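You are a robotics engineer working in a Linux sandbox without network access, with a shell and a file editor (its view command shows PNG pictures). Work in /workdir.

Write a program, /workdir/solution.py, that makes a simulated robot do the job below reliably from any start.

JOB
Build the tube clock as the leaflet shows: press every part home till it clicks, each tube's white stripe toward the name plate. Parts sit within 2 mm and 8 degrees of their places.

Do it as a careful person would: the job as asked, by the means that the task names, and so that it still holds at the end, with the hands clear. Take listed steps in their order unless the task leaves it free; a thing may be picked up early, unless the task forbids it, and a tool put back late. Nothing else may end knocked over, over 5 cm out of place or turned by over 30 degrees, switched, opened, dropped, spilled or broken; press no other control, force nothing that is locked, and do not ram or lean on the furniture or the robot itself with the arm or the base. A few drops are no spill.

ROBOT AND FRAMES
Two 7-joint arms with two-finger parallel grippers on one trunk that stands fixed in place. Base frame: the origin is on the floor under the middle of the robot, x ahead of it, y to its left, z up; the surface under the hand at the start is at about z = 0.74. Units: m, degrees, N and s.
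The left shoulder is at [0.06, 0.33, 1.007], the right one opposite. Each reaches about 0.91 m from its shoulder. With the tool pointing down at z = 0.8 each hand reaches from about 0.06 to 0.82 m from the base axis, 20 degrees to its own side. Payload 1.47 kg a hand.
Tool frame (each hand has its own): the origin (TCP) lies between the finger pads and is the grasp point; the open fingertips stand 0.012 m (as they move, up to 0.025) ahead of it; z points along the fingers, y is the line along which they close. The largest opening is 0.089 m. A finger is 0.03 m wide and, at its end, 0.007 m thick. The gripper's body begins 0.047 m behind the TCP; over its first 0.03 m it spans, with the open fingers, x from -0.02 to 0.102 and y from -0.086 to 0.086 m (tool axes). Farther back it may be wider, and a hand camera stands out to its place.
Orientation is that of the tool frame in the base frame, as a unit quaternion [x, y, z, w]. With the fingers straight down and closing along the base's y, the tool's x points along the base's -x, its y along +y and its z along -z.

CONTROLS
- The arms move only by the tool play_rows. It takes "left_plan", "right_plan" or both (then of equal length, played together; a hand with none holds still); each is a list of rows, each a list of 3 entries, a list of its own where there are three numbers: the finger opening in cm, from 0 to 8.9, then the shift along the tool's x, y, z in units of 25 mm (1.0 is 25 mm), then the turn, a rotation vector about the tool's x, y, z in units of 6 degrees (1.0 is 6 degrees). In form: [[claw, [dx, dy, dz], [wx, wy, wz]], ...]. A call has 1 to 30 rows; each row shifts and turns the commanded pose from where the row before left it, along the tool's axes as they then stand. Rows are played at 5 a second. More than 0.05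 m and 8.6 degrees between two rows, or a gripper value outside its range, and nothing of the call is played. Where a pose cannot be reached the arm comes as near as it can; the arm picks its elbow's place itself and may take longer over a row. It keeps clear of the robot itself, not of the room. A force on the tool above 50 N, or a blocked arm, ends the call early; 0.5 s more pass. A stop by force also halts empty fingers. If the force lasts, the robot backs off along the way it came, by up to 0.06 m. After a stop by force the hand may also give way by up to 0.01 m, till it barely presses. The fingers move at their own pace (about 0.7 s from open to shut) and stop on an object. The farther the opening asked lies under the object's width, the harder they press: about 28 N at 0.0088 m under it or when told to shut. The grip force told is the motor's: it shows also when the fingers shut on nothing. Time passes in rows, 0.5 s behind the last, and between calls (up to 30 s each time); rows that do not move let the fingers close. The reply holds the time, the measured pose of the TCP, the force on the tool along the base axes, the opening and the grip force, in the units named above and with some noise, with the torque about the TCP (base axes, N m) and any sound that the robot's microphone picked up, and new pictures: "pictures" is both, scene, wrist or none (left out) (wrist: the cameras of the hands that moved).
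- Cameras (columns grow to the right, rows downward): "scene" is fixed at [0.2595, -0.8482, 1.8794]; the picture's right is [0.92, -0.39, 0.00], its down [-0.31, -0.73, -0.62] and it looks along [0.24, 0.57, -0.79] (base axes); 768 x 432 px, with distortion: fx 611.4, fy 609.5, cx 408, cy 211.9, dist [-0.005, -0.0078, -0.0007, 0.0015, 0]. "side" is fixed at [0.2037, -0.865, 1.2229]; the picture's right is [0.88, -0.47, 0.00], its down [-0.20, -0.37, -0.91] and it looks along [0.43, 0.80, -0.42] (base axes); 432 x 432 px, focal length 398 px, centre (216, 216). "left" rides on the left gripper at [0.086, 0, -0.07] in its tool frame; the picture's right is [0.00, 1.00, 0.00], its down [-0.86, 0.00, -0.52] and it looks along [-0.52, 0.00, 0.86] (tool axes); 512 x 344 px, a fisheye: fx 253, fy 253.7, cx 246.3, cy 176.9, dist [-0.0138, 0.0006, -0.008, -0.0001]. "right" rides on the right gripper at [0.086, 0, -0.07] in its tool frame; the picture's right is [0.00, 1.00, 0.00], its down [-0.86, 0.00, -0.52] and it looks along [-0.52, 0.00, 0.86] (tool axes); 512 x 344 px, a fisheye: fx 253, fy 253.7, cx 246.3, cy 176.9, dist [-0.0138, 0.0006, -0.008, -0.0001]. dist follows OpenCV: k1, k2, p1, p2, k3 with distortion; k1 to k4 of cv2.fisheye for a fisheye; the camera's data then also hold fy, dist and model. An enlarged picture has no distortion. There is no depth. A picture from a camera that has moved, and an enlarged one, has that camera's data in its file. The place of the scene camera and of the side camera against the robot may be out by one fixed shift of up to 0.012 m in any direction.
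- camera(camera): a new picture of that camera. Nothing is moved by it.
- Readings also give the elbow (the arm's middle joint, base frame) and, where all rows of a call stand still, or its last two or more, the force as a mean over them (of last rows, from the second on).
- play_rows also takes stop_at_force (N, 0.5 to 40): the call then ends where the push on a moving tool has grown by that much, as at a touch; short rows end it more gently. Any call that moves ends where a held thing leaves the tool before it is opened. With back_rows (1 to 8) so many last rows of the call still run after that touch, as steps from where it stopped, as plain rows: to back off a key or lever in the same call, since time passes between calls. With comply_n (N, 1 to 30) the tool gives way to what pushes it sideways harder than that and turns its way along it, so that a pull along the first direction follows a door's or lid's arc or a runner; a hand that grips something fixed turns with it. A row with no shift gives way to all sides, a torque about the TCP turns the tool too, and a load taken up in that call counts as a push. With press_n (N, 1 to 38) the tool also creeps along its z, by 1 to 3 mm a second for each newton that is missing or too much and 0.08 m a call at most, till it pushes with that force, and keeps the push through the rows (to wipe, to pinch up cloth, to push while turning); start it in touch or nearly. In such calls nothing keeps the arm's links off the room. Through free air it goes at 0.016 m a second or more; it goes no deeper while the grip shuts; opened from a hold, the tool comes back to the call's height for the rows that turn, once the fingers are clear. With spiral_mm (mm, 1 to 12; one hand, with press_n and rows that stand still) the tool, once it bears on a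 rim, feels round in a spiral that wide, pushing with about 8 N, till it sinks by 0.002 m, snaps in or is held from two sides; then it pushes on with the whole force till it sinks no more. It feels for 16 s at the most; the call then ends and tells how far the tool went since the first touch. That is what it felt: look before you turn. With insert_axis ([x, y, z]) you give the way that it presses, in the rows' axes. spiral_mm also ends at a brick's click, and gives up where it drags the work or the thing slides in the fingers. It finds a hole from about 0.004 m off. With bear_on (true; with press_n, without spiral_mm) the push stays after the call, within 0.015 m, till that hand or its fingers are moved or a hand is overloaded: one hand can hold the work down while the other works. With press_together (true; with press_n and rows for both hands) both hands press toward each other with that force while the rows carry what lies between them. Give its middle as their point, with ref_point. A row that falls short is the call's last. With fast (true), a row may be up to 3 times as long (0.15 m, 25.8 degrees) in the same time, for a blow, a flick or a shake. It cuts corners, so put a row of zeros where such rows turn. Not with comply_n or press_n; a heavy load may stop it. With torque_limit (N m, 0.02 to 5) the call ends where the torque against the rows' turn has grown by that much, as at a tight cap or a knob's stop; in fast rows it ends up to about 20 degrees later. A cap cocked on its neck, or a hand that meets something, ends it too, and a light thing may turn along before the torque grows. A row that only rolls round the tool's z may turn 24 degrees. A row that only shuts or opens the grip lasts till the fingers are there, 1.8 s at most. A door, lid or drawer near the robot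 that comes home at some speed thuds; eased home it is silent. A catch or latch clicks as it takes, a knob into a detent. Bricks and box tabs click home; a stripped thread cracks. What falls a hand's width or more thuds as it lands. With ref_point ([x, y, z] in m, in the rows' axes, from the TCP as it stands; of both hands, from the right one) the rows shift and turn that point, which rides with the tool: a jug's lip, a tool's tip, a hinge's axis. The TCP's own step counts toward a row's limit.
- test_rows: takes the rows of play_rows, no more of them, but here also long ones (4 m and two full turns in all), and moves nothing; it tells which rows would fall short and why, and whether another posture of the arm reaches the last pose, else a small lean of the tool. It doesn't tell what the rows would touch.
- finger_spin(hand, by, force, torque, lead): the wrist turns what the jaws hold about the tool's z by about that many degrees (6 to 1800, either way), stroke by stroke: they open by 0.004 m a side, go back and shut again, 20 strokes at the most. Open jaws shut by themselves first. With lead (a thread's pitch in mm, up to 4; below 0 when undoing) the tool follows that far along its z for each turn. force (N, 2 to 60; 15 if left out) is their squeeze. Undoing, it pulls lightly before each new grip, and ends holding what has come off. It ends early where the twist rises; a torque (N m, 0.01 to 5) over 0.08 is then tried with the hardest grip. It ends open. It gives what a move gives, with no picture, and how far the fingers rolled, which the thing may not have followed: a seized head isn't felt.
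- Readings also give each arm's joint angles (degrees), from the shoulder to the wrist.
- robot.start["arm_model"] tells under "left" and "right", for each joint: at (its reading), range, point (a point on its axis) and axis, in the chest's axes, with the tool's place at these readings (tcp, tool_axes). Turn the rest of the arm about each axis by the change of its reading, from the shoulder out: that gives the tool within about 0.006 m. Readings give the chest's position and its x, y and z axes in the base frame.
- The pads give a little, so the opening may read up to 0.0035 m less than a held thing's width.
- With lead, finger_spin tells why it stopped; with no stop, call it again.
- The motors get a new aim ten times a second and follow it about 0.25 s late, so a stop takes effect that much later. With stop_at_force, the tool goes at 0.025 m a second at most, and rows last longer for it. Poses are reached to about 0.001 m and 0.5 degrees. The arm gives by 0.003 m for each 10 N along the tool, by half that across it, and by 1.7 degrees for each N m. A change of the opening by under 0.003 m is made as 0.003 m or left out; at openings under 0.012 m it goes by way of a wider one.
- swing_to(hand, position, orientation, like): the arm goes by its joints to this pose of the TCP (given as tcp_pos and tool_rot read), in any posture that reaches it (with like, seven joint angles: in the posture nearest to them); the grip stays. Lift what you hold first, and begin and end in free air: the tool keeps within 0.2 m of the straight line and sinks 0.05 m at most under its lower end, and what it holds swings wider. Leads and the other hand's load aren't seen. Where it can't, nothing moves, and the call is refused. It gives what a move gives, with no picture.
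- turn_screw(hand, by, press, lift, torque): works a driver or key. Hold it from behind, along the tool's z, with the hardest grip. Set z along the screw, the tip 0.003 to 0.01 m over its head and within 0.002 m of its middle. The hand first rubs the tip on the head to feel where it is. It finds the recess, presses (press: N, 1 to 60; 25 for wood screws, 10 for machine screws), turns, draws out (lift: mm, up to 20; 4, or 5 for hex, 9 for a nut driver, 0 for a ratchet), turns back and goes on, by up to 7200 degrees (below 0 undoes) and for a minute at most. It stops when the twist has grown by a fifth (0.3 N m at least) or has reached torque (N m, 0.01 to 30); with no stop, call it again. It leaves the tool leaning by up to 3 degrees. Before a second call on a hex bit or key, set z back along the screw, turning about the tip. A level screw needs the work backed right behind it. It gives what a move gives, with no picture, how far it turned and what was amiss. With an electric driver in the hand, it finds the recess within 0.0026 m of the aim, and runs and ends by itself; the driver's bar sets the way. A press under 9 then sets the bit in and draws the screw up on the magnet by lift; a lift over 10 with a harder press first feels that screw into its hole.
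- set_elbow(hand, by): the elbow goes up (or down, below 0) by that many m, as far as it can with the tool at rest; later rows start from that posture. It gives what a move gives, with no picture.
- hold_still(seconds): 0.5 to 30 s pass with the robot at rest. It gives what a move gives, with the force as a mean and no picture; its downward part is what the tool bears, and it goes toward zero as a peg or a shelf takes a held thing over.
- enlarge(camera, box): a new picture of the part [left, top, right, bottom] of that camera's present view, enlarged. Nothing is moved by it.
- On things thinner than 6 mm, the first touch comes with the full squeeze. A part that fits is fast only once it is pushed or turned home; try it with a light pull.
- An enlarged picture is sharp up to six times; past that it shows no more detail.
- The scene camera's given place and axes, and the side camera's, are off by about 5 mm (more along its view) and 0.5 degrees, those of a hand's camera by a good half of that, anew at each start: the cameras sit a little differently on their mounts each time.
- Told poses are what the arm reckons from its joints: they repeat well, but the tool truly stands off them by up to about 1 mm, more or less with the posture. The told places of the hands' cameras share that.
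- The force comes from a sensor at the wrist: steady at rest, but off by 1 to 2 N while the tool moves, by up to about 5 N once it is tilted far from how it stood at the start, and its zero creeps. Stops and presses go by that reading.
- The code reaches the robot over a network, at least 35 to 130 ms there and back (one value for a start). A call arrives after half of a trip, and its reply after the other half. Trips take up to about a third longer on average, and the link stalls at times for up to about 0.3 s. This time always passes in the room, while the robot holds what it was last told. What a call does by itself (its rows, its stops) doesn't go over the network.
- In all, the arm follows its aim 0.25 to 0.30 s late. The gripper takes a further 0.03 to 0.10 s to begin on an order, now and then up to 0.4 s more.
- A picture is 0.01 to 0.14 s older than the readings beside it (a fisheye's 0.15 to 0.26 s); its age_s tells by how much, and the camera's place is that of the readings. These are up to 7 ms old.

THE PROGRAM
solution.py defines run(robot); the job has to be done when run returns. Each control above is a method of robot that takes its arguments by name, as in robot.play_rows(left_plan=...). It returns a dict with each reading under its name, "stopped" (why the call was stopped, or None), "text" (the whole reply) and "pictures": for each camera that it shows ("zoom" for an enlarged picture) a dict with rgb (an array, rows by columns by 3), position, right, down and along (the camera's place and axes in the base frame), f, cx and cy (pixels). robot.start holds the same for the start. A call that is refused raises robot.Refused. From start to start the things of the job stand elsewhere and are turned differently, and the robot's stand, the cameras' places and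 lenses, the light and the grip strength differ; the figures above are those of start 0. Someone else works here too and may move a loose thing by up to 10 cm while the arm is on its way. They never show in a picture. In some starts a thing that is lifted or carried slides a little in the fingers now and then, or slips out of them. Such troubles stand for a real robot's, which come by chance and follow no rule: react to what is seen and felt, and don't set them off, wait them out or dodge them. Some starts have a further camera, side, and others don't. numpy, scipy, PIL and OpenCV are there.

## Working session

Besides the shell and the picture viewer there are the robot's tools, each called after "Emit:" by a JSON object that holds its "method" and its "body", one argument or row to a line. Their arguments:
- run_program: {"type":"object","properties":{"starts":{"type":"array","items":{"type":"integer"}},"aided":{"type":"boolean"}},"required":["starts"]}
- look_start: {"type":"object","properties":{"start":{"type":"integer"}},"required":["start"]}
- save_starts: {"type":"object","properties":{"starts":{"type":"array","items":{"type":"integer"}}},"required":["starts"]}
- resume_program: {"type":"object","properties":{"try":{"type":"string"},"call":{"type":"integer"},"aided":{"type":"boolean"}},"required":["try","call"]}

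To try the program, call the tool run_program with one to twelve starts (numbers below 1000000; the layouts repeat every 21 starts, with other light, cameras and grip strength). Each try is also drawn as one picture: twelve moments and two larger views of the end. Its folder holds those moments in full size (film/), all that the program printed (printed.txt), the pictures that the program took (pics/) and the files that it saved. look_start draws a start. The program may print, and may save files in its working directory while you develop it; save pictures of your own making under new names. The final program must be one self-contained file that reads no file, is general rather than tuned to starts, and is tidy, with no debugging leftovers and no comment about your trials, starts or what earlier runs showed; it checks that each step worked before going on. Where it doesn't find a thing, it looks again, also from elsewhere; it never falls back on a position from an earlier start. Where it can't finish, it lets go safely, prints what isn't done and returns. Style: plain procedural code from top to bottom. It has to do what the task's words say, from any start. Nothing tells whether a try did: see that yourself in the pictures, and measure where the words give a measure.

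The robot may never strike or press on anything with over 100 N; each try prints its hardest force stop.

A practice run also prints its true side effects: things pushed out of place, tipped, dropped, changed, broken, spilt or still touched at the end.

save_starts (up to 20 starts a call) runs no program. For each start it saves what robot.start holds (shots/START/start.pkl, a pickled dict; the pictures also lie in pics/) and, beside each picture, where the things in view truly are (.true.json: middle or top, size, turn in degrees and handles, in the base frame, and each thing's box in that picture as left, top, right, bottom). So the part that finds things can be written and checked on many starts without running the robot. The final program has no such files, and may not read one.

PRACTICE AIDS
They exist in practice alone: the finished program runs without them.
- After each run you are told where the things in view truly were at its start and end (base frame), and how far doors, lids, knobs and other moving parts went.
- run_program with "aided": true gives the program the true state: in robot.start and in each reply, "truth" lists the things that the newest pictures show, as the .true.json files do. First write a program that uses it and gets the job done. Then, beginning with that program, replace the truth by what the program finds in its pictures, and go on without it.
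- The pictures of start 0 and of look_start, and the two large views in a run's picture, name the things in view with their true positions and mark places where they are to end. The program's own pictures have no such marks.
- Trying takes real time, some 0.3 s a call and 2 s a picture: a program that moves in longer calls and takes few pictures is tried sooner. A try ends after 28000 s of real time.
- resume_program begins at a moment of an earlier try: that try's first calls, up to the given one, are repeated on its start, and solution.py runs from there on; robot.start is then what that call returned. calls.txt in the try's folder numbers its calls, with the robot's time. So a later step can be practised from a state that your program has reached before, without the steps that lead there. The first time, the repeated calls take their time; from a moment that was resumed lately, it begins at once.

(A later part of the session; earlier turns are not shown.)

```bash
cd /workdir; ls; ls dev | head -80; wc -l src/*; cat dev/build.sh
```

```text
__pycache__
dev
pics
runs
shots
solution.py
src
start0
v
a1.py
all.py
b1.py
build.sh
c1.py
col.pkl
col.py
dl.sh
drop.py
ds.py
e0.pkl
e30.py
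e31.py
e32.py
e33.py
e34.py
e35.py
e36.py
e37.py
e38.py
e39.py
e40.py
e41.py
e42.py
e43.py
e44.py
e45.py
e46.py
ed.py
embed.py
exp1.py
exp2.py
exp3.py
exp4.py
exp5.py
exp6.py
fits.pkl
g1.py
g2.py
g3.py
h1.py
h2.py
h3.py
h4.py
hold.py
i1.py
judge.py
k2.py
k3.py
k4.py
kin.py
lg.sh
lib0.py
log.py
m1.py
m2.py
meas.py
mont.py
mounts.pkl
o1.py
o2.py
o3.py
o4.py
off.py
p1.py
p2.py
p2p.py
pairs.pkl
pairs.py
q1.py
q2.py
q3.py
q4.py
q5.py
q6.py
q7.py
q8.py
q9.py
r1.py
s1.py
   74 src/a_geom.py
   71 src/b_model.py
  170 src/c_vision.py
  223 src/d_find.py
  225 src/e_motion.py
  156 src/f_world.py
  259 src/g_plan.py
  397 src/h_job.py
 1575 total
#!/bin/bash
cd /workdir; cat src/[a-h]_*.py > solution.py; for f in "$@"; do cat dev/$f.py >> solution.py; done; python3 -c "import ast;ast.parse(open('/workdir/solution.py').read())" && python3 -m pyflakes solution.py 2>/dev/null | grep -v "redefinition"; wc -l solution.py
```

```bash
cd /workdir; cat src/h_job.py
```

```text
# ---------------------------------------------------------------- handling parts

STEPS = ([(kind, shift(x * MM, 0.027, 0.0236)) for kind, (x, _, _) in MODULES.items()]
         + [("hood", shift(0, 0.027, 0.0236))] + [("knob", shift(x * MM, 0.027, 0.03)) for x in KNOB_XS]
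         + [("lamp", shift(x * MM, -0.026, 0.0245)) for x in LAMP_XS]
         + [("tube", shift(x * MM, -0.026, 0.024)) for x in TUBE_XS])
# The scores of a close-up above which it shows the part, and above which no other find need be looked at.
SURE, CERTAIN = 0.3, 0.7
# How far (mm and degrees) parts may move in the fingers where this differs from the rest: modules held by
# a round component can twist, and the hood only sinks, since pressing levels it.
SLIDES = {"timer": (0.7, 0.3, 4, 0.3, 4, 8), "buzzer": (0.7, 0.3, 4, 0.3, 4, 8), "hood": (0.1, 0.3, 4, 0.1, 0.1, 0.3)}


def steps_left():
    return STEPS[len(WORLD["seated"]):]


def measure(pictures, kind, pose):
    """A part's exact pose from close-ups, and the share of its outline that agrees."""
    leaning = 10 < tilt_of(pose) < 80 and len(pictures) > 1
    turning = 0 if kind in ROUND and tilt_of(pose) < 5 else 4
    slack = np.r_[np.abs(pose[:3, :3].T @ np.diag([3, 3, 3 * leaning])).sum(1), turning * np.abs(pose[2, :3])]
    solids = SHAPES[kind]
    if kind == "hood" and stands(kind, pose):
        # Colours tell the hood's place only roughly, so the edges of its top are sought from further off first.
        solids = solids + [block("smoke", 0, 0, 26.1, 26.1, 84, 19.7, True)]
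        pose = fit_pose(pictures, solids, pose, 10 * slack, 9)[0]
    return fit_pose(pictures, solids, pose, slack + leaning * np.array([0, 0, 0, 5, 5, 0]), 2.5)[:2]


def weigh_close_up(picture):
    return discount_plinth(weigh_colours(picture, 2))


def stands(kind, pose):
    """Whether a part stands upright on the table."""
    return tilt_of(pose) < 1 and abs(pose[2, 3] - TABLE_Z) < MM


def identify(pictures, kind, spot):
    """Try the ways in which a part may rest near a spot against close-ups. Gives the best score and exact pose."""
    solids, weighed, found = SHAPES[kind], [weigh_close_up(picture) for picture in pictures], []
    ways = ways_to_rest(kind, spot, True)
    for _, rough in rank(weighed, solids, ways, 0.015)[:8]:
        score, rough = match(weighed, solids, [rough], 0.0046)
        found.append((score, *measure(pictures, kind, rough)))
    score, pose, share = max(found, key=lambda entry: entry[0] + entry[2])
    if share < 0.4 and stands(kind, pose):
        score -= 0.5
    if len(pictures) > 1 and WORLD["setbacks"]:
        askew = max((match_freely(weighed, solids, rough) for _, rough in rank(weighed[-1:], solids, ways, 0.015)[:8]),
                    key=lambda entry: entry[0])
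        if askew[0] > score + 0.4 or score < SURE:
            score, pose = askew[0] - 0.15, askew[1]
    if kind == "knob":
        pose = knob_by_bore(pictures, pose)
    if kind == "hood" and tilt_of(pose) > 135:
        pose = pose @ shift(z=0.0263) @ spin(X, 180)
    if kind in ROUND and tilt_of(pose) > 1:
        pose = pose @ spin(Z, heading(pose[2, :2]))
    if score > SURE and not stands(kind, pose):
        # What seems to be a fallen part may be another part that stands.
        spot = GRID[cell_of(middle_of(solids, pose))]
        for other in {other for other, _ in steps_left()} - {kind}:
            if match(weighed, SHAPES[other], ways_to_rest(other, spot, False), 0.01)[0] > score + 0.2:
                return -np.inf, pose
    return score, pose


def examine(robot, kind, pose):
    """Look at a part from near by, and from more sides after a setback or if it has fallen or hides its stripe.

    Gives the score, its pose and whether all is known to seat it."""
    solids, maps, pictures, score = SHAPES[kind], obstacles(), [], 0
    cell = cell_of(middle_of(solids, pose))
    spot = GRID[cell] + relief()[cell] * Z
    hand = nearest_hand(spot)
    outward = heading(spot - ARMS[hand]["points"][0])
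    first = (heading(-pose[:3, 1]) if kind == "tube" else outward) + 75 * max(0, WORLD["setbacks"] - 1)
    looks = [(first + turn, 0) for turn in (0, 120, -120, 60, -60, 180, 90, -90, 30, -30, 150, -150)]
    for side, lean in looks + [(outward, 30), (outward, 50)]:
        height = max(spot[2] + 0.01, corners_of(solids, pose)[:, 2].max() - 0.055)
        tool = shift(*spot[:2], height) @ tool_down(side, lean) @ shift(0.045, 0, -0.12)
        if lean and pictures or not can_visit(hand, tool, maps):
            continue
        travel(robot, hand, tool)
        if ARMS[hand]["opening"] < 0.04:
            set_opening(robot, hand, 0.05)
        pictures = pictures[-1:] + [close_up(robot, hand, corners_of(solids, pose), 0.025)]
        score, pose = identify(pictures, kind, spot)
        if len(pictures) < 2 and (score > -0.4 if WORLD["setbacks"] else score > SURE and not stands(kind, pose)):
            continue
        if score < SURE or kind != "tube" or not stands(kind, pose):
            break
        for picture in pictures:
            stripe = stripe_heading(picture, measure([picture], kind, pose)[0])
            if stripe is not None:
                return score, shift(*pose[:3, 3]) @ spin(Z, stripe + 90), True
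    return score, pose, kind == "lamp" or kind != "tube" and stands(kind, pose)


def find_part(robot, kind):
    """Examine the likeliest finds of a kind until one is beyond doubt. Gives the best, and whether it can be seated."""
    finds, best, found = WORLD["finds"][kind], SURE, None
    for number, (hint, guess) in enumerate(finds):
        if best < CERTAIN and (hint > -0.9 or WORLD["setbacks"]):
            score, pose, ready = examine(robot, kind, guess)
            if score > best:
                best, found = score, (guess, pose, ready)
            elif score < SURE:
                finds[number] = -np.inf, guess
    if not found:
        raise Setback(f"no {kind} is where it was seen")
    guess, pose, ready = found
    forget_part(kind, guess)
    forget_part(kind, pose)
    return pose, ready


def take_hold(robot, move, pose):
    """Shut the fingers on a part, and note how it looks in them."""
    hand, kind, grasp, width = (move[key] for key in ("hand", "kind", "grasp", "width"))
    arm = ARMS[hand]
    set_opening(robot, hand, 0)
    if abs(arm["gap"] - width + 0.5 * MM) > (3 * MM if move["aim"] == "seat" else 0.6 * width):
        raise Setback(f"the fingers did not get the {kind}")
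    x, _, z = (inverse(arm["tool"]) @ pose @ grasp)[:3, 3]
    held = shift(x, 0, z) @ inverse(grasp)
    pinch = shift(*place(arm["tool"], (tip_reach(width) - 0.006) * Z)) @ spin(Z, heading(arm["tool"][:3, 1]) + 90)
    picture = close_up(robot, hand, corners_of(SHAPES[kind], arm["tool"] @ held), 0.015)
    points, angles = learn_marks(picture, SHAPES[kind], arm["tool"] @ held)
    if len(points) < 30:
        raise Setback(f"the {kind} does not show in the fingers")
    # The long hood still comes between the fingers if it has been moved along its length.
    if kind == "hood" and stands(kind, pose):
        shifted = [pose @ shift(along) for along in (0, -0.04, 0.04, -0.08, 0.08)]
        if apart(rank([weigh_close_up(picture)], SHAPES[kind], shifted, 0.002)[0][1], pose) > 0.01:
            raise Setback("the hood has moved")
    arm["load"] = dict(move, width=arm["gap"], held=held, taken=held, clicked=False, pinch=inverse(arm["tool"]) @ pinch,
                       marks=place(inverse(pinch) @ arm["tool"] @ held, points), angles=angles)


def pick(robot, move, pose):
    """Make sure that a part is still in its place, take it and lift it."""
    hand, kind, grasp = move["hand"], move["kind"], move["grasp"]
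    arm, solids = ARMS[hand], SHAPES[kind]
    travel(robot, hand, outlook(hand, pose @ grasp))
    set_opening(robot, hand, move["width"] + 0.012)
    picture = close_up(robot, hand, corners_of(solids, pose))
    score, rough = match([weigh_close_up(picture)], solids, [pose], 0.004)
    if score < (SURE if stands(kind, pose) else -0.2):
        raise Setback(f"the {kind} has moved")
    # The first look saw the whole part, so its pose holds unless the colours lead to a clearly better fit.
    first, share = measure([picture], kind, pose)
    second, better = measure([picture], kind, shift(*middle_of(solids, rough) - middle_of(solids, pose)) @ pose)
    pose = second if better > share + 0.1 or not stands(kind, pose) else first
    goal = pose @ grasp
    move_straight(robot, hand, raised(goal, LIFT))
    move_straight(robot, hand, raised(goal, 0.04))
    move_straight(robot, hand, goal, 0.01, stop_at_force=4)
    if arm["tool"][2, 3] > goal[2, 3] + 2.5 * MM:
        raise Setback(f"the fingers met something at the {kind}")
    take_hold(robot, dict(move, refuge=pose), pose)
    if kind in ("lamp", "tube") and 10 < tilt_of(pose) < 70:
        move_straight(robot, hand, shift(*0.025 * pose[:3, 2]) @ arm["aim"], 0.005)
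    move_straight(robot, hand, raised(arm["aim"], goal[2, 3] + LIFT - arm["aim"][2, 3]), 0.02)


def hand_over(robot, move):
    """Pass a fallen part from the hand that holds its foot to the other hand. Gives the move that is left."""
    giver, taker, pose = move["hand"], OTHER[move["hand"]], meeting(move["hand"], move["kind"], move["grasp"])
    grasp, width = head_grasp(move["kind"])
    onward = dict(move, hand=taker, grasp=grasp, width=width, refuge=move["target"])
    travel(robot, giver, pose @ move["grasp"])
    ARMS[taker]["parked"] = False
    try:
        swing(robot, taker, pose @ grasp @ shift(z=-LIFT))
        set_opening(robot, taker, width + 0.014)
        move_straight(robot, taker, pose @ grasp, 0.01, stop_at_force=4)
        take_hold(robot, onward, pose)
    finally:
        idle = giver if ARMS[taker]["load"] else taker
        ARMS[idle]["load"] = None
        set_opening(robot, idle, width + 0.016)
        move_straight(robot, idle, ARMS[idle]["aim"] @ shift(z=-LIFT), 0.015)
        park(robot, idle)
    return onward


def check_hold(robot, hand):
    """Follow how the part has slid, tipped or twisted in the fingers since it was taken. Gives how far it sank (mm)."""
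    arm = ARMS[hand]
    load = arm["load"]
    spread = np.array(SLIDES.get(load["kind"], (0.7, 0.3, 4, 0.3, 4, 0.3)))
    picture = close_up(robot, hand, corners_of(SHAPES[load["kind"]], arm["tool"] @ load["taken"]), 0.015)
    slide, clearness = follow_marks(picture, load["marks"], load["angles"], arm["tool"] @ load["pinch"], spread)
    slide[np.abs(slide) < [1, 1, 0.8, 2, 1.8, 1.5]] = 0
    slide *= clearness > 0.2
    load["held"] = load["pinch"] @ nudge(slide) @ inverse(load["pinch"]) @ load["taken"]
    return -slide[2]


def carry(robot, hand, goal):
    """Take the part in the hand to a tool pose: straight and just over what is on the table, or else by a swing."""
    arm, path = ARMS[hand], joint_path(hand, goal)
    points = np.r_[hand_points(0.05), corners_of(SHAPES[arm["load"]["kind"]], arm["load"]["held"])]
    heights = obstacles()[-1][1]
    rise = max(0, 0.02 - min(clearance(place(pose, points), heights) for pose in path))
    path = [raised(pose, rise) for pose in path]
    if rise > 0.045 or any(joints_for(hand, pose) is None for pose in path[::3]):
        travel(robot, hand, goal)
    else:
        play(robot, hand, path + [goal])


def release(robot, hand):
    """Open the fingers a little and draw them up. A part that has clicked counts as seated from here on."""
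    arm = ARMS[hand]
    if arm["load"] and arm["load"]["clicked"]:
        WORLD["seated"].append(steps_left()[0])
    arm["load"] = None
    if arm["opening"] == 0:
        set_opening(robot, hand, arm["gap"] + 0.007)
    move_straight(robot, hand, raised(arm["aim"], np.clip(TABLE_Z + 0.16 - arm["aim"][2, 3], 0, LIFT)), 0.02)


def set_down(robot, hand, target):
    """Put the part in the hand on the table."""
    load = ARMS[hand]["load"]
    carry(robot, hand, raised(target @ inverse(load["held"]), LIFT))
    move_straight(robot, hand, raised(target @ inverse(load["held"]), 0.035), stop_at_force=4)
    check_hold(robot, hand)
    move_straight(robot, hand, raised(target @ inverse(load["held"]), 0.01), 0.005, stop_at_force=4)
    move_straight(robot, hand, raised(target @ inverse(load["held"]), -0.003), 0.002, stop_at_force=3)
    release(robot, hand)


def locate_plinth(robot, hand, seat):
    """Carry the part in the hand near its seat and measure the plinth past it, from elsewhere if it hides too much."""
    arm, plinth = ARMS[hand], WORLD["plinth"]
    kind, held = arm["load"]["kind"], arm["load"]["held"]
    for along, behind in (0, 0.02), (-0.05, 0.02), (0.05, 0.02), (0, 0):
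        view = outlook(hand, plinth @ shift(along, behind) @ seat @ inverse(held))
        if any(joints_for(hand, pose) is None for pose in (view, overhead(hand, view))):
            continue
        carry(robot, hand, view)
        picture = close_up(robot, hand, place(plinth @ seat, list(product((-0.06, 0.06), (-0.06, 0.06), [0]))), 0)
        solids = assembly() + untraced(SHAPES[kind], inverse(plinth) @ arm["tool"] @ held)
        fitted, share = fit_plinth(picture, solids, plinth, [2, 2, 0, 0, 0, 1])
        if share >= 0.4:
            WORLD["plinth"] = fitted
            return
    raise Setback("the plinth is not where it was")


def wiggle(tool, centre, radius, yaw):
    """Poses that lead a held part round a small level circle while they rock it about its upright axis."""
    angles, reaches = np.arange(1, 13) * np.pi / 4, radius * np.r_[0.6, np.ones(9), 0.6, 0]
    ways = zip(reaches * np.cos(angles), reaches * np.sin(angles), yaw * np.sin(angles * 4 / 3))
    return [shift(x, y) @ turned_about(centre, turn) @ tool for x, y, turn in ways]


def push_in(robot, hand, home):
    """Push the held part into its seat till it clicks, feeling for it if need be, and hard only once it sinks."""
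    arm = ARMS[hand]
    load, centre = arm["load"], home[:3, 3]
    down = {"insert_axis": (-arm["tool"][2, :3]).tolist()} if tilt_of(arm["tool"]) < 177 else {}

    def entered(margin=3.2 * MM):
        return load["clicked"] or (arm["tool"] @ load["held"])[2, 3] < centre[2] + margin

    def push(force, poses=None):
        yielding = {} if poses else {"comply_n": 2}
        play(robot, hand, poses or [arm["aim"]] * 6, press_n=force, bear_on=True, **down, **yielding)

    def feel_for_key():
        """Turn a tube either way till the flat of its base drops into the socket."""
        straight = arm["aim"]
        for way in 1, -1:
            for yaws in [[yaw] * 2 for yaw in range(3, 22, 3)] + [[14, 7, 0, 0]]:
                if not entered():
                    level = raised(straight, arm["aim"][2, 3] - straight[2, 3])
                    push(8, [turned_about(centre, way * yaw) @ level for yaw in yaws])

    push(8)
    # The pin strips of a module need a firm push right from the rim.
    force = 16 if load["kind"] in MODULES else 9
    if load["kind"] in MODULES and not entered():
        push(force)
    for radius in 0.8 * MM, 1.5 * MM:
        if not entered():
            push(force, wiggle(arm["aim"], centre, radius, 3 if load["kind"] == "tube" else 0.6))
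        if load["kind"] == "tube" and radius < MM:
            feel_for_key()
    for firm in 20, 26, 32:
        # How the hood hangs in the fingers is less well known than for the other parts.
        if load["clicked"] or not (entered() or load["kind"] == "hood" and entered(8 * MM)):
            break
        # A long part may have sunk at one end only; a wider circle lets the other end drop in.
        if firm == 32 and load["kind"] not in ROUND:
            push(force, wiggle(arm["aim"], centre, 2.5 * MM, 0.6))
        push(firm)
    play(robot, hand, [arm["aim"]] * 8, press_n=2, comply_n=1, **down)


def press_home(robot, hand, target):
    """Bring the part in the hand to its seat and press it in till it clicks."""
    arm = ARMS[hand]
    load, seat = arm["load"], inverse(WORLD["plinth"]) @ target
    for _ in range(3):
        locate_plinth(robot, hand, seat)
        home = WORLD["plinth"] @ seat
        for height in LIFT, 0.04:
            move_straight(robot, hand, raised(home @ inverse(load["held"]), height))
        if check_hold(robot, hand) > 2.5 and load["kind"] in MODULES:
            raise Setback(f"the {load['kind']} has slid too far in the fingers to be pressed")
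        for height, pace in (0.025, 0.008), (0.015 if load["kind"] == "knob" else 0.01, 0.005):
            move_straight(robot, hand, raised(home @ inverse(load["held"]), height), pace, stop_at_force=5)
        push_in(robot, hand, home)
        if load["clicked"]:
            return release(robot, hand)
        # Pictures hardly tell which way up the smoked hood is, but upside down it stays far above its seat.
        WORLD["hood upside down"] = load["kind"] == "hood" and (arm["tool"] @ load["held"] - home)[2, 3] > 0.012
        move_straight(robot, hand, raised(arm["aim"], 0.015), 0.005)
        move_straight(robot, hand, raised(arm["aim"], LIFT - 0.02))
        if WORLD["hood upside down"]:
            break
    raise Setback(f"the {load['kind']} did not click in")


def install(robot, kind, seat):
    """Find a part, move it on till it can be taken properly, and seat it."""
    pose, ready = find_part(robot, kind)
    # A part that keeps giving trouble where it is goes to a free place first.
    ready = ready and WORLD["setbacks"] < 3
    if WORLD.pop("hood upside down", False) and stands(kind, pose):
        pose, ready = resting(SHAPES[kind], pose @ spin(X, 180), pose[:3, 3]), False
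    for _ in range(6):
        move = plan_move(kind, pose, WORLD["plinth"] @ seat, ready)
        pick(robot, move, pose)
        if move["aim"] == "seat":
            return press_home(robot, move["hand"], move["target"])
        if move["aim"] == "hand over":
            move = hand_over(robot, move)
        set_down(robot, move["hand"], move["target"])
        score, pose, ready = examine(robot, kind, move["target"])
        if score < SURE:
            break
    raise Setback(f"the {kind} did not come within reach")


def put_back(robot, hand):
    """Put the part in the hand where it was or on a free place; if that fails twice, lower it where it is."""
    arm, maps = ARMS[hand], obstacles()
    load = arm["load"]
    load.update(width=arm["gap"], tries=load.get("tries", 0) + 1)
    kind, refuge, grasp = load["kind"], load["refuge"], inverse(load["held"])
    lying = attitude(kind, refuge, None, "as it lies")
    places = [(0, refuge)] + [(cost, at @ lying) for cost, at in free_places(kind, refuge, hand, maps)]
    places.sort(key=lambda entry: entry[0] + effort(hand, entry[1] @ grasp, arm["gap"] + 0.007, maps))
    usable = list(islice((at for _, at in places if can_work(hand, at @ grasp, maps)), 2))
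    if load["tries"] > len(usable):
        move_straight(robot, hand, raised(arm["aim"], TABLE_Z - arm["aim"][2, 3]), 0.005, stop_at_force=3)
        return release(robot, hand)
    move_straight(robot, hand, raised(arm["aim"], max(0, TABLE_Z + 0.13 - arm["aim"][2, 3])), 0.02)
    set_down(robot, hand, usable[load["tries"] - 1])


def clear_hands(robot):
    """Put back what a hand still holds, and draw the hands up."""
    for hand, arm in ARMS.items():
        if arm["load"] and not arm["load"]["clicked"] and arm["gap"] > 4 * MM:
            put_back(robot, hand)
        elif arm["load"] or arm["aim"][2, 3] < TABLE_Z + 0.11:
            release(robot, hand)


def run(robot):
    learn_arms(robot.start)
    while steps_left() and WORLD["setbacks"] < 8:
        try:
            clear_hands(robot)
            survey(robot, [kind for kind, _ in steps_left()])
            for kind, seat in steps_left():
                install(robot, kind, seat)
                WORLD["setbacks"] = 0
        except (Setback, robot.Refused) as trouble:
            print("Setback:", trouble)
            WORLD["setbacks"] += 1
    for _ in range(4):
        try:
            clear_hands(robot)
            for hand in HANDS:
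                park(robot, hand)
        except (Setback, robot.Refused) as trouble:
            print("Setback:", trouble)
    print("Not done: " + ", ".join(kind for kind, _ in steps_left()) if steps_left() else "The clock is built.")
```

```bash
cd /workdir; cat dev/w1.py; cat dev/trip.py; cat dev/all.py; ls runs/042_start161 | head -60; grep -n "hood" runs/042_start16[1245]/printed.txt | head -60
```

```text
exec(open('/workdir/dev/all.py').read())
import os
res={}
for f in sorted(glob.glob('/workdir/runs/03[0-9]_start*/*grip_hood.pkl')):
    z=P(f); WORLD['plinth']=z['plinth']; WORLD['seated']=z['seated']
    d=os.path.dirname(f); n=int(os.path.basename(f)[:3])
    nxt=sorted(glob.glob(d+'/%03d_*.pkl'%(n+1)))
    ld=L(nxt[0]).get('load') if nxt else None
    if not ld: continue
    pose=z['tool']@ld['taken']
    if tilt_of(pose)>2 or pose[2,3]>0.745: continue
    w=[weigh_close_up(z)]
    for off in 0,-0.09,-0.07,-0.05,-0.03,-0.02,0.02,0.03,0.05,0.07,0.09:
        p=pose@shift(off)
        sc=[rank(w,SHAPES['hood'],[p@shift(a)],0.002)[0][0] for a in (0,-.04,.04,-.08,.08)]
        res.setdefault(off,[]).append((round(sc[0]-max(sc[1:]),2),f[14:26]))
for k,v in res.items(): v.sort(); print(k,len(v),v[:3],v[-3:])


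_R={'done':set(),'rng':np.random.default_rng(),'hood':0}
STEPS[:]=STEPS[:6]+STEPS[7:8]+STEPS[9:10]
@_wrap('set_down')
def _(f,robot,hand,target):
    if ARMS[hand]['load'].get('fail'): raise Setback('set_down fails on purpose')
    LOG('  SETDOWN',target[:3,3],'tilt %.0f'%tilt_of(target)); f(robot,hand,target)
@_wrap('press_home')
def _(f,robot,hand,target):
    n=len(WORLD['seated']); A=ARMS[hand]
    if n in _R['done'] or _R['rng'].random()<0.3: return f(robot,hand,target)
    _R['done'].add(n); mode=_R['rng'].choice(['plain','far','far','stuck'])
    if mode!='stuck': locate_plinth(robot,hand,inverse(WORLD['plinth'])@target)
    LOG('!!!!! TRIP',mode,A['load']['refuge'][:3,3])
    if mode=='far': A['load']['refuge']=shift(0.5)@A['load']['refuge']
    if mode=='stuck': A['load']['fail']=1
    raise Setback('tripped on purpose')
@_wrap('take_hold')
def _(f,robot,move,pose):
    if move['kind']=='hood' and _R['hood']<2 and stands('hood',pose):
        _R['hood']+=1; d=shift(*pose[:3,0]*_R['rng'].choice([-1,1])*_R['rng'].uniform(0.045,0.075))
        if effort(move['hand'],d@ARMS[move['hand']]['aim'],0.052,obstacles())<IMPOSSIBLE:
            LOG('!!!!! hood shifted',d[:3,3]); move_straight(robot,move['hand'],d@ARMS[move['hand']]['aim'],0.01,stop_at_force=4); pose=d@pose
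    return f(robot,move,pose)
exec(open('/workdir/dev/off.py').read())
for f in ('d_find','e_motion','f_world','g_plan','h_job'): exec(open(f'/workdir/src/{f}.py').read())
import json,re
def P(f):
    z=L(f); z['layers']=cv2.split(cv2.GaussianBlur(z['rgb'].astype(np.float32),(0,0),0.8)); return z
def truth0(n):
    T=json.load(open(glob.glob(f'/workdir/shots/{n%21}/pics/*scene*.true.json')[0]))
    return T['things'] if isinstance(T,dict) else T
_T={}
def P(f):
    z=L(f); z['layers']=cv2.split(cv2.GaussianBlur(z['rgb'].astype(np.float32),(0,0),0.8))
    if 'table' not in z: z['table']=table_colour(z['layers'])
    return z
def over(z,solids,pose,size=512,only=True):
    im=z['rgb'].astype(float); im=np.clip((im/np.percentile(im,99))**0.7*255,0,255).astype(np.uint8)[...,::-1].copy()
    lab=draw_solids(z,solids,pose,z['free'].shape)
    for i,(_,V,tr) in enumerate(solids):
        Q,n=outline(z,V,pose); uv=project(z,place(pose,Q))
        for u in uv[sample(lab,uv-1.5*n,0)==i+1]: cv2.circle(im,tuple(np.round(u*16).astype(int)),16,(0,255,0) if tr else (255,0,255),-1,cv2.LINE_AA,4)
    return cv2.resize(im,(size,size))
001_wide.pkl
002_wide.pkl
003_wide.pkl
004_wide.pkl
005_wide.pkl
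006_wide.pkl
007_wide.pkl
008_wide.pkl
009_wide.pkl
010_wide.pkl
011_calibr_.pkl
012_calibr_.pkl
013_calibr_.pkl
014_calibr_.pkl
015_calibr_.pkl
016_calibr_.pkl
017_examin_timer.pkl
018_pick_timer.pkl
019_grip_timer.pkl
020_check__timer.pkl
021_examin_timer.pkl
022_pick_timer.pkl
023_grip_timer.pkl
024_locate_timer.pkl
025_check__timer.pkl
026_examin_logic.pkl
027_pick_logic.pkl
028_grip_logic.pkl
029_locate_logic.pkl
030_check__logic.pkl
031_examin_buzzer.pkl
032_pick_buzzer.pkl
033_grip_buzzer.pkl
034_locate_buzzer.pkl
035_check__buzzer.pkl
036_examin_power.pkl
037_pick_power.pkl
038_grip_power.pkl
039_locate_power.pkl
040_check__power.pkl
041_examin_hood.pkl
042_pick_hood.pkl
043_grip_hood.pkl
044_locate_hood.pkl
045_check__hood.pkl
046_locate_hood.pkl
047_check__hood.pkl
048_locate_hood.pkl
049_check__hood.pkl
050_check__hood.pkl
051_wide.pkl
052_wide.pkl
053_wide.pkl
054_wide.pkl
055_wide.pkl
056_wide.pkl
057_wide.pkl
058_wide.pkl
059_wide.pkl
060_wide.pkl
runs/042_start161/printed.txt:1:Setback: the hood did not click in
runs/042_start161/printed.txt:2:Setback: the hood slipped
runs/042_start161/printed.txt:3:Setback: the hood slipped
runs/042_start161/printed.txt:4:Setback: the hood has moved
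runs/042_start162/printed.txt:12:Setback: the hood did not click in
runs/042_start162/printed.txt:13:Setback: the hood did not click in
runs/042_start164/printed.txt:9:Setback: the hood has moved
runs/042_start165/printed.txt:11:Setback: the hood did not click in
runs/042_start165/printed.txt:12:Setback: the hood did not click in
runs/042_start165/printed.txt:13:Setback: the hood slipped
runs/042_start165/printed.txt:14:Setback: the hood did not click in
```

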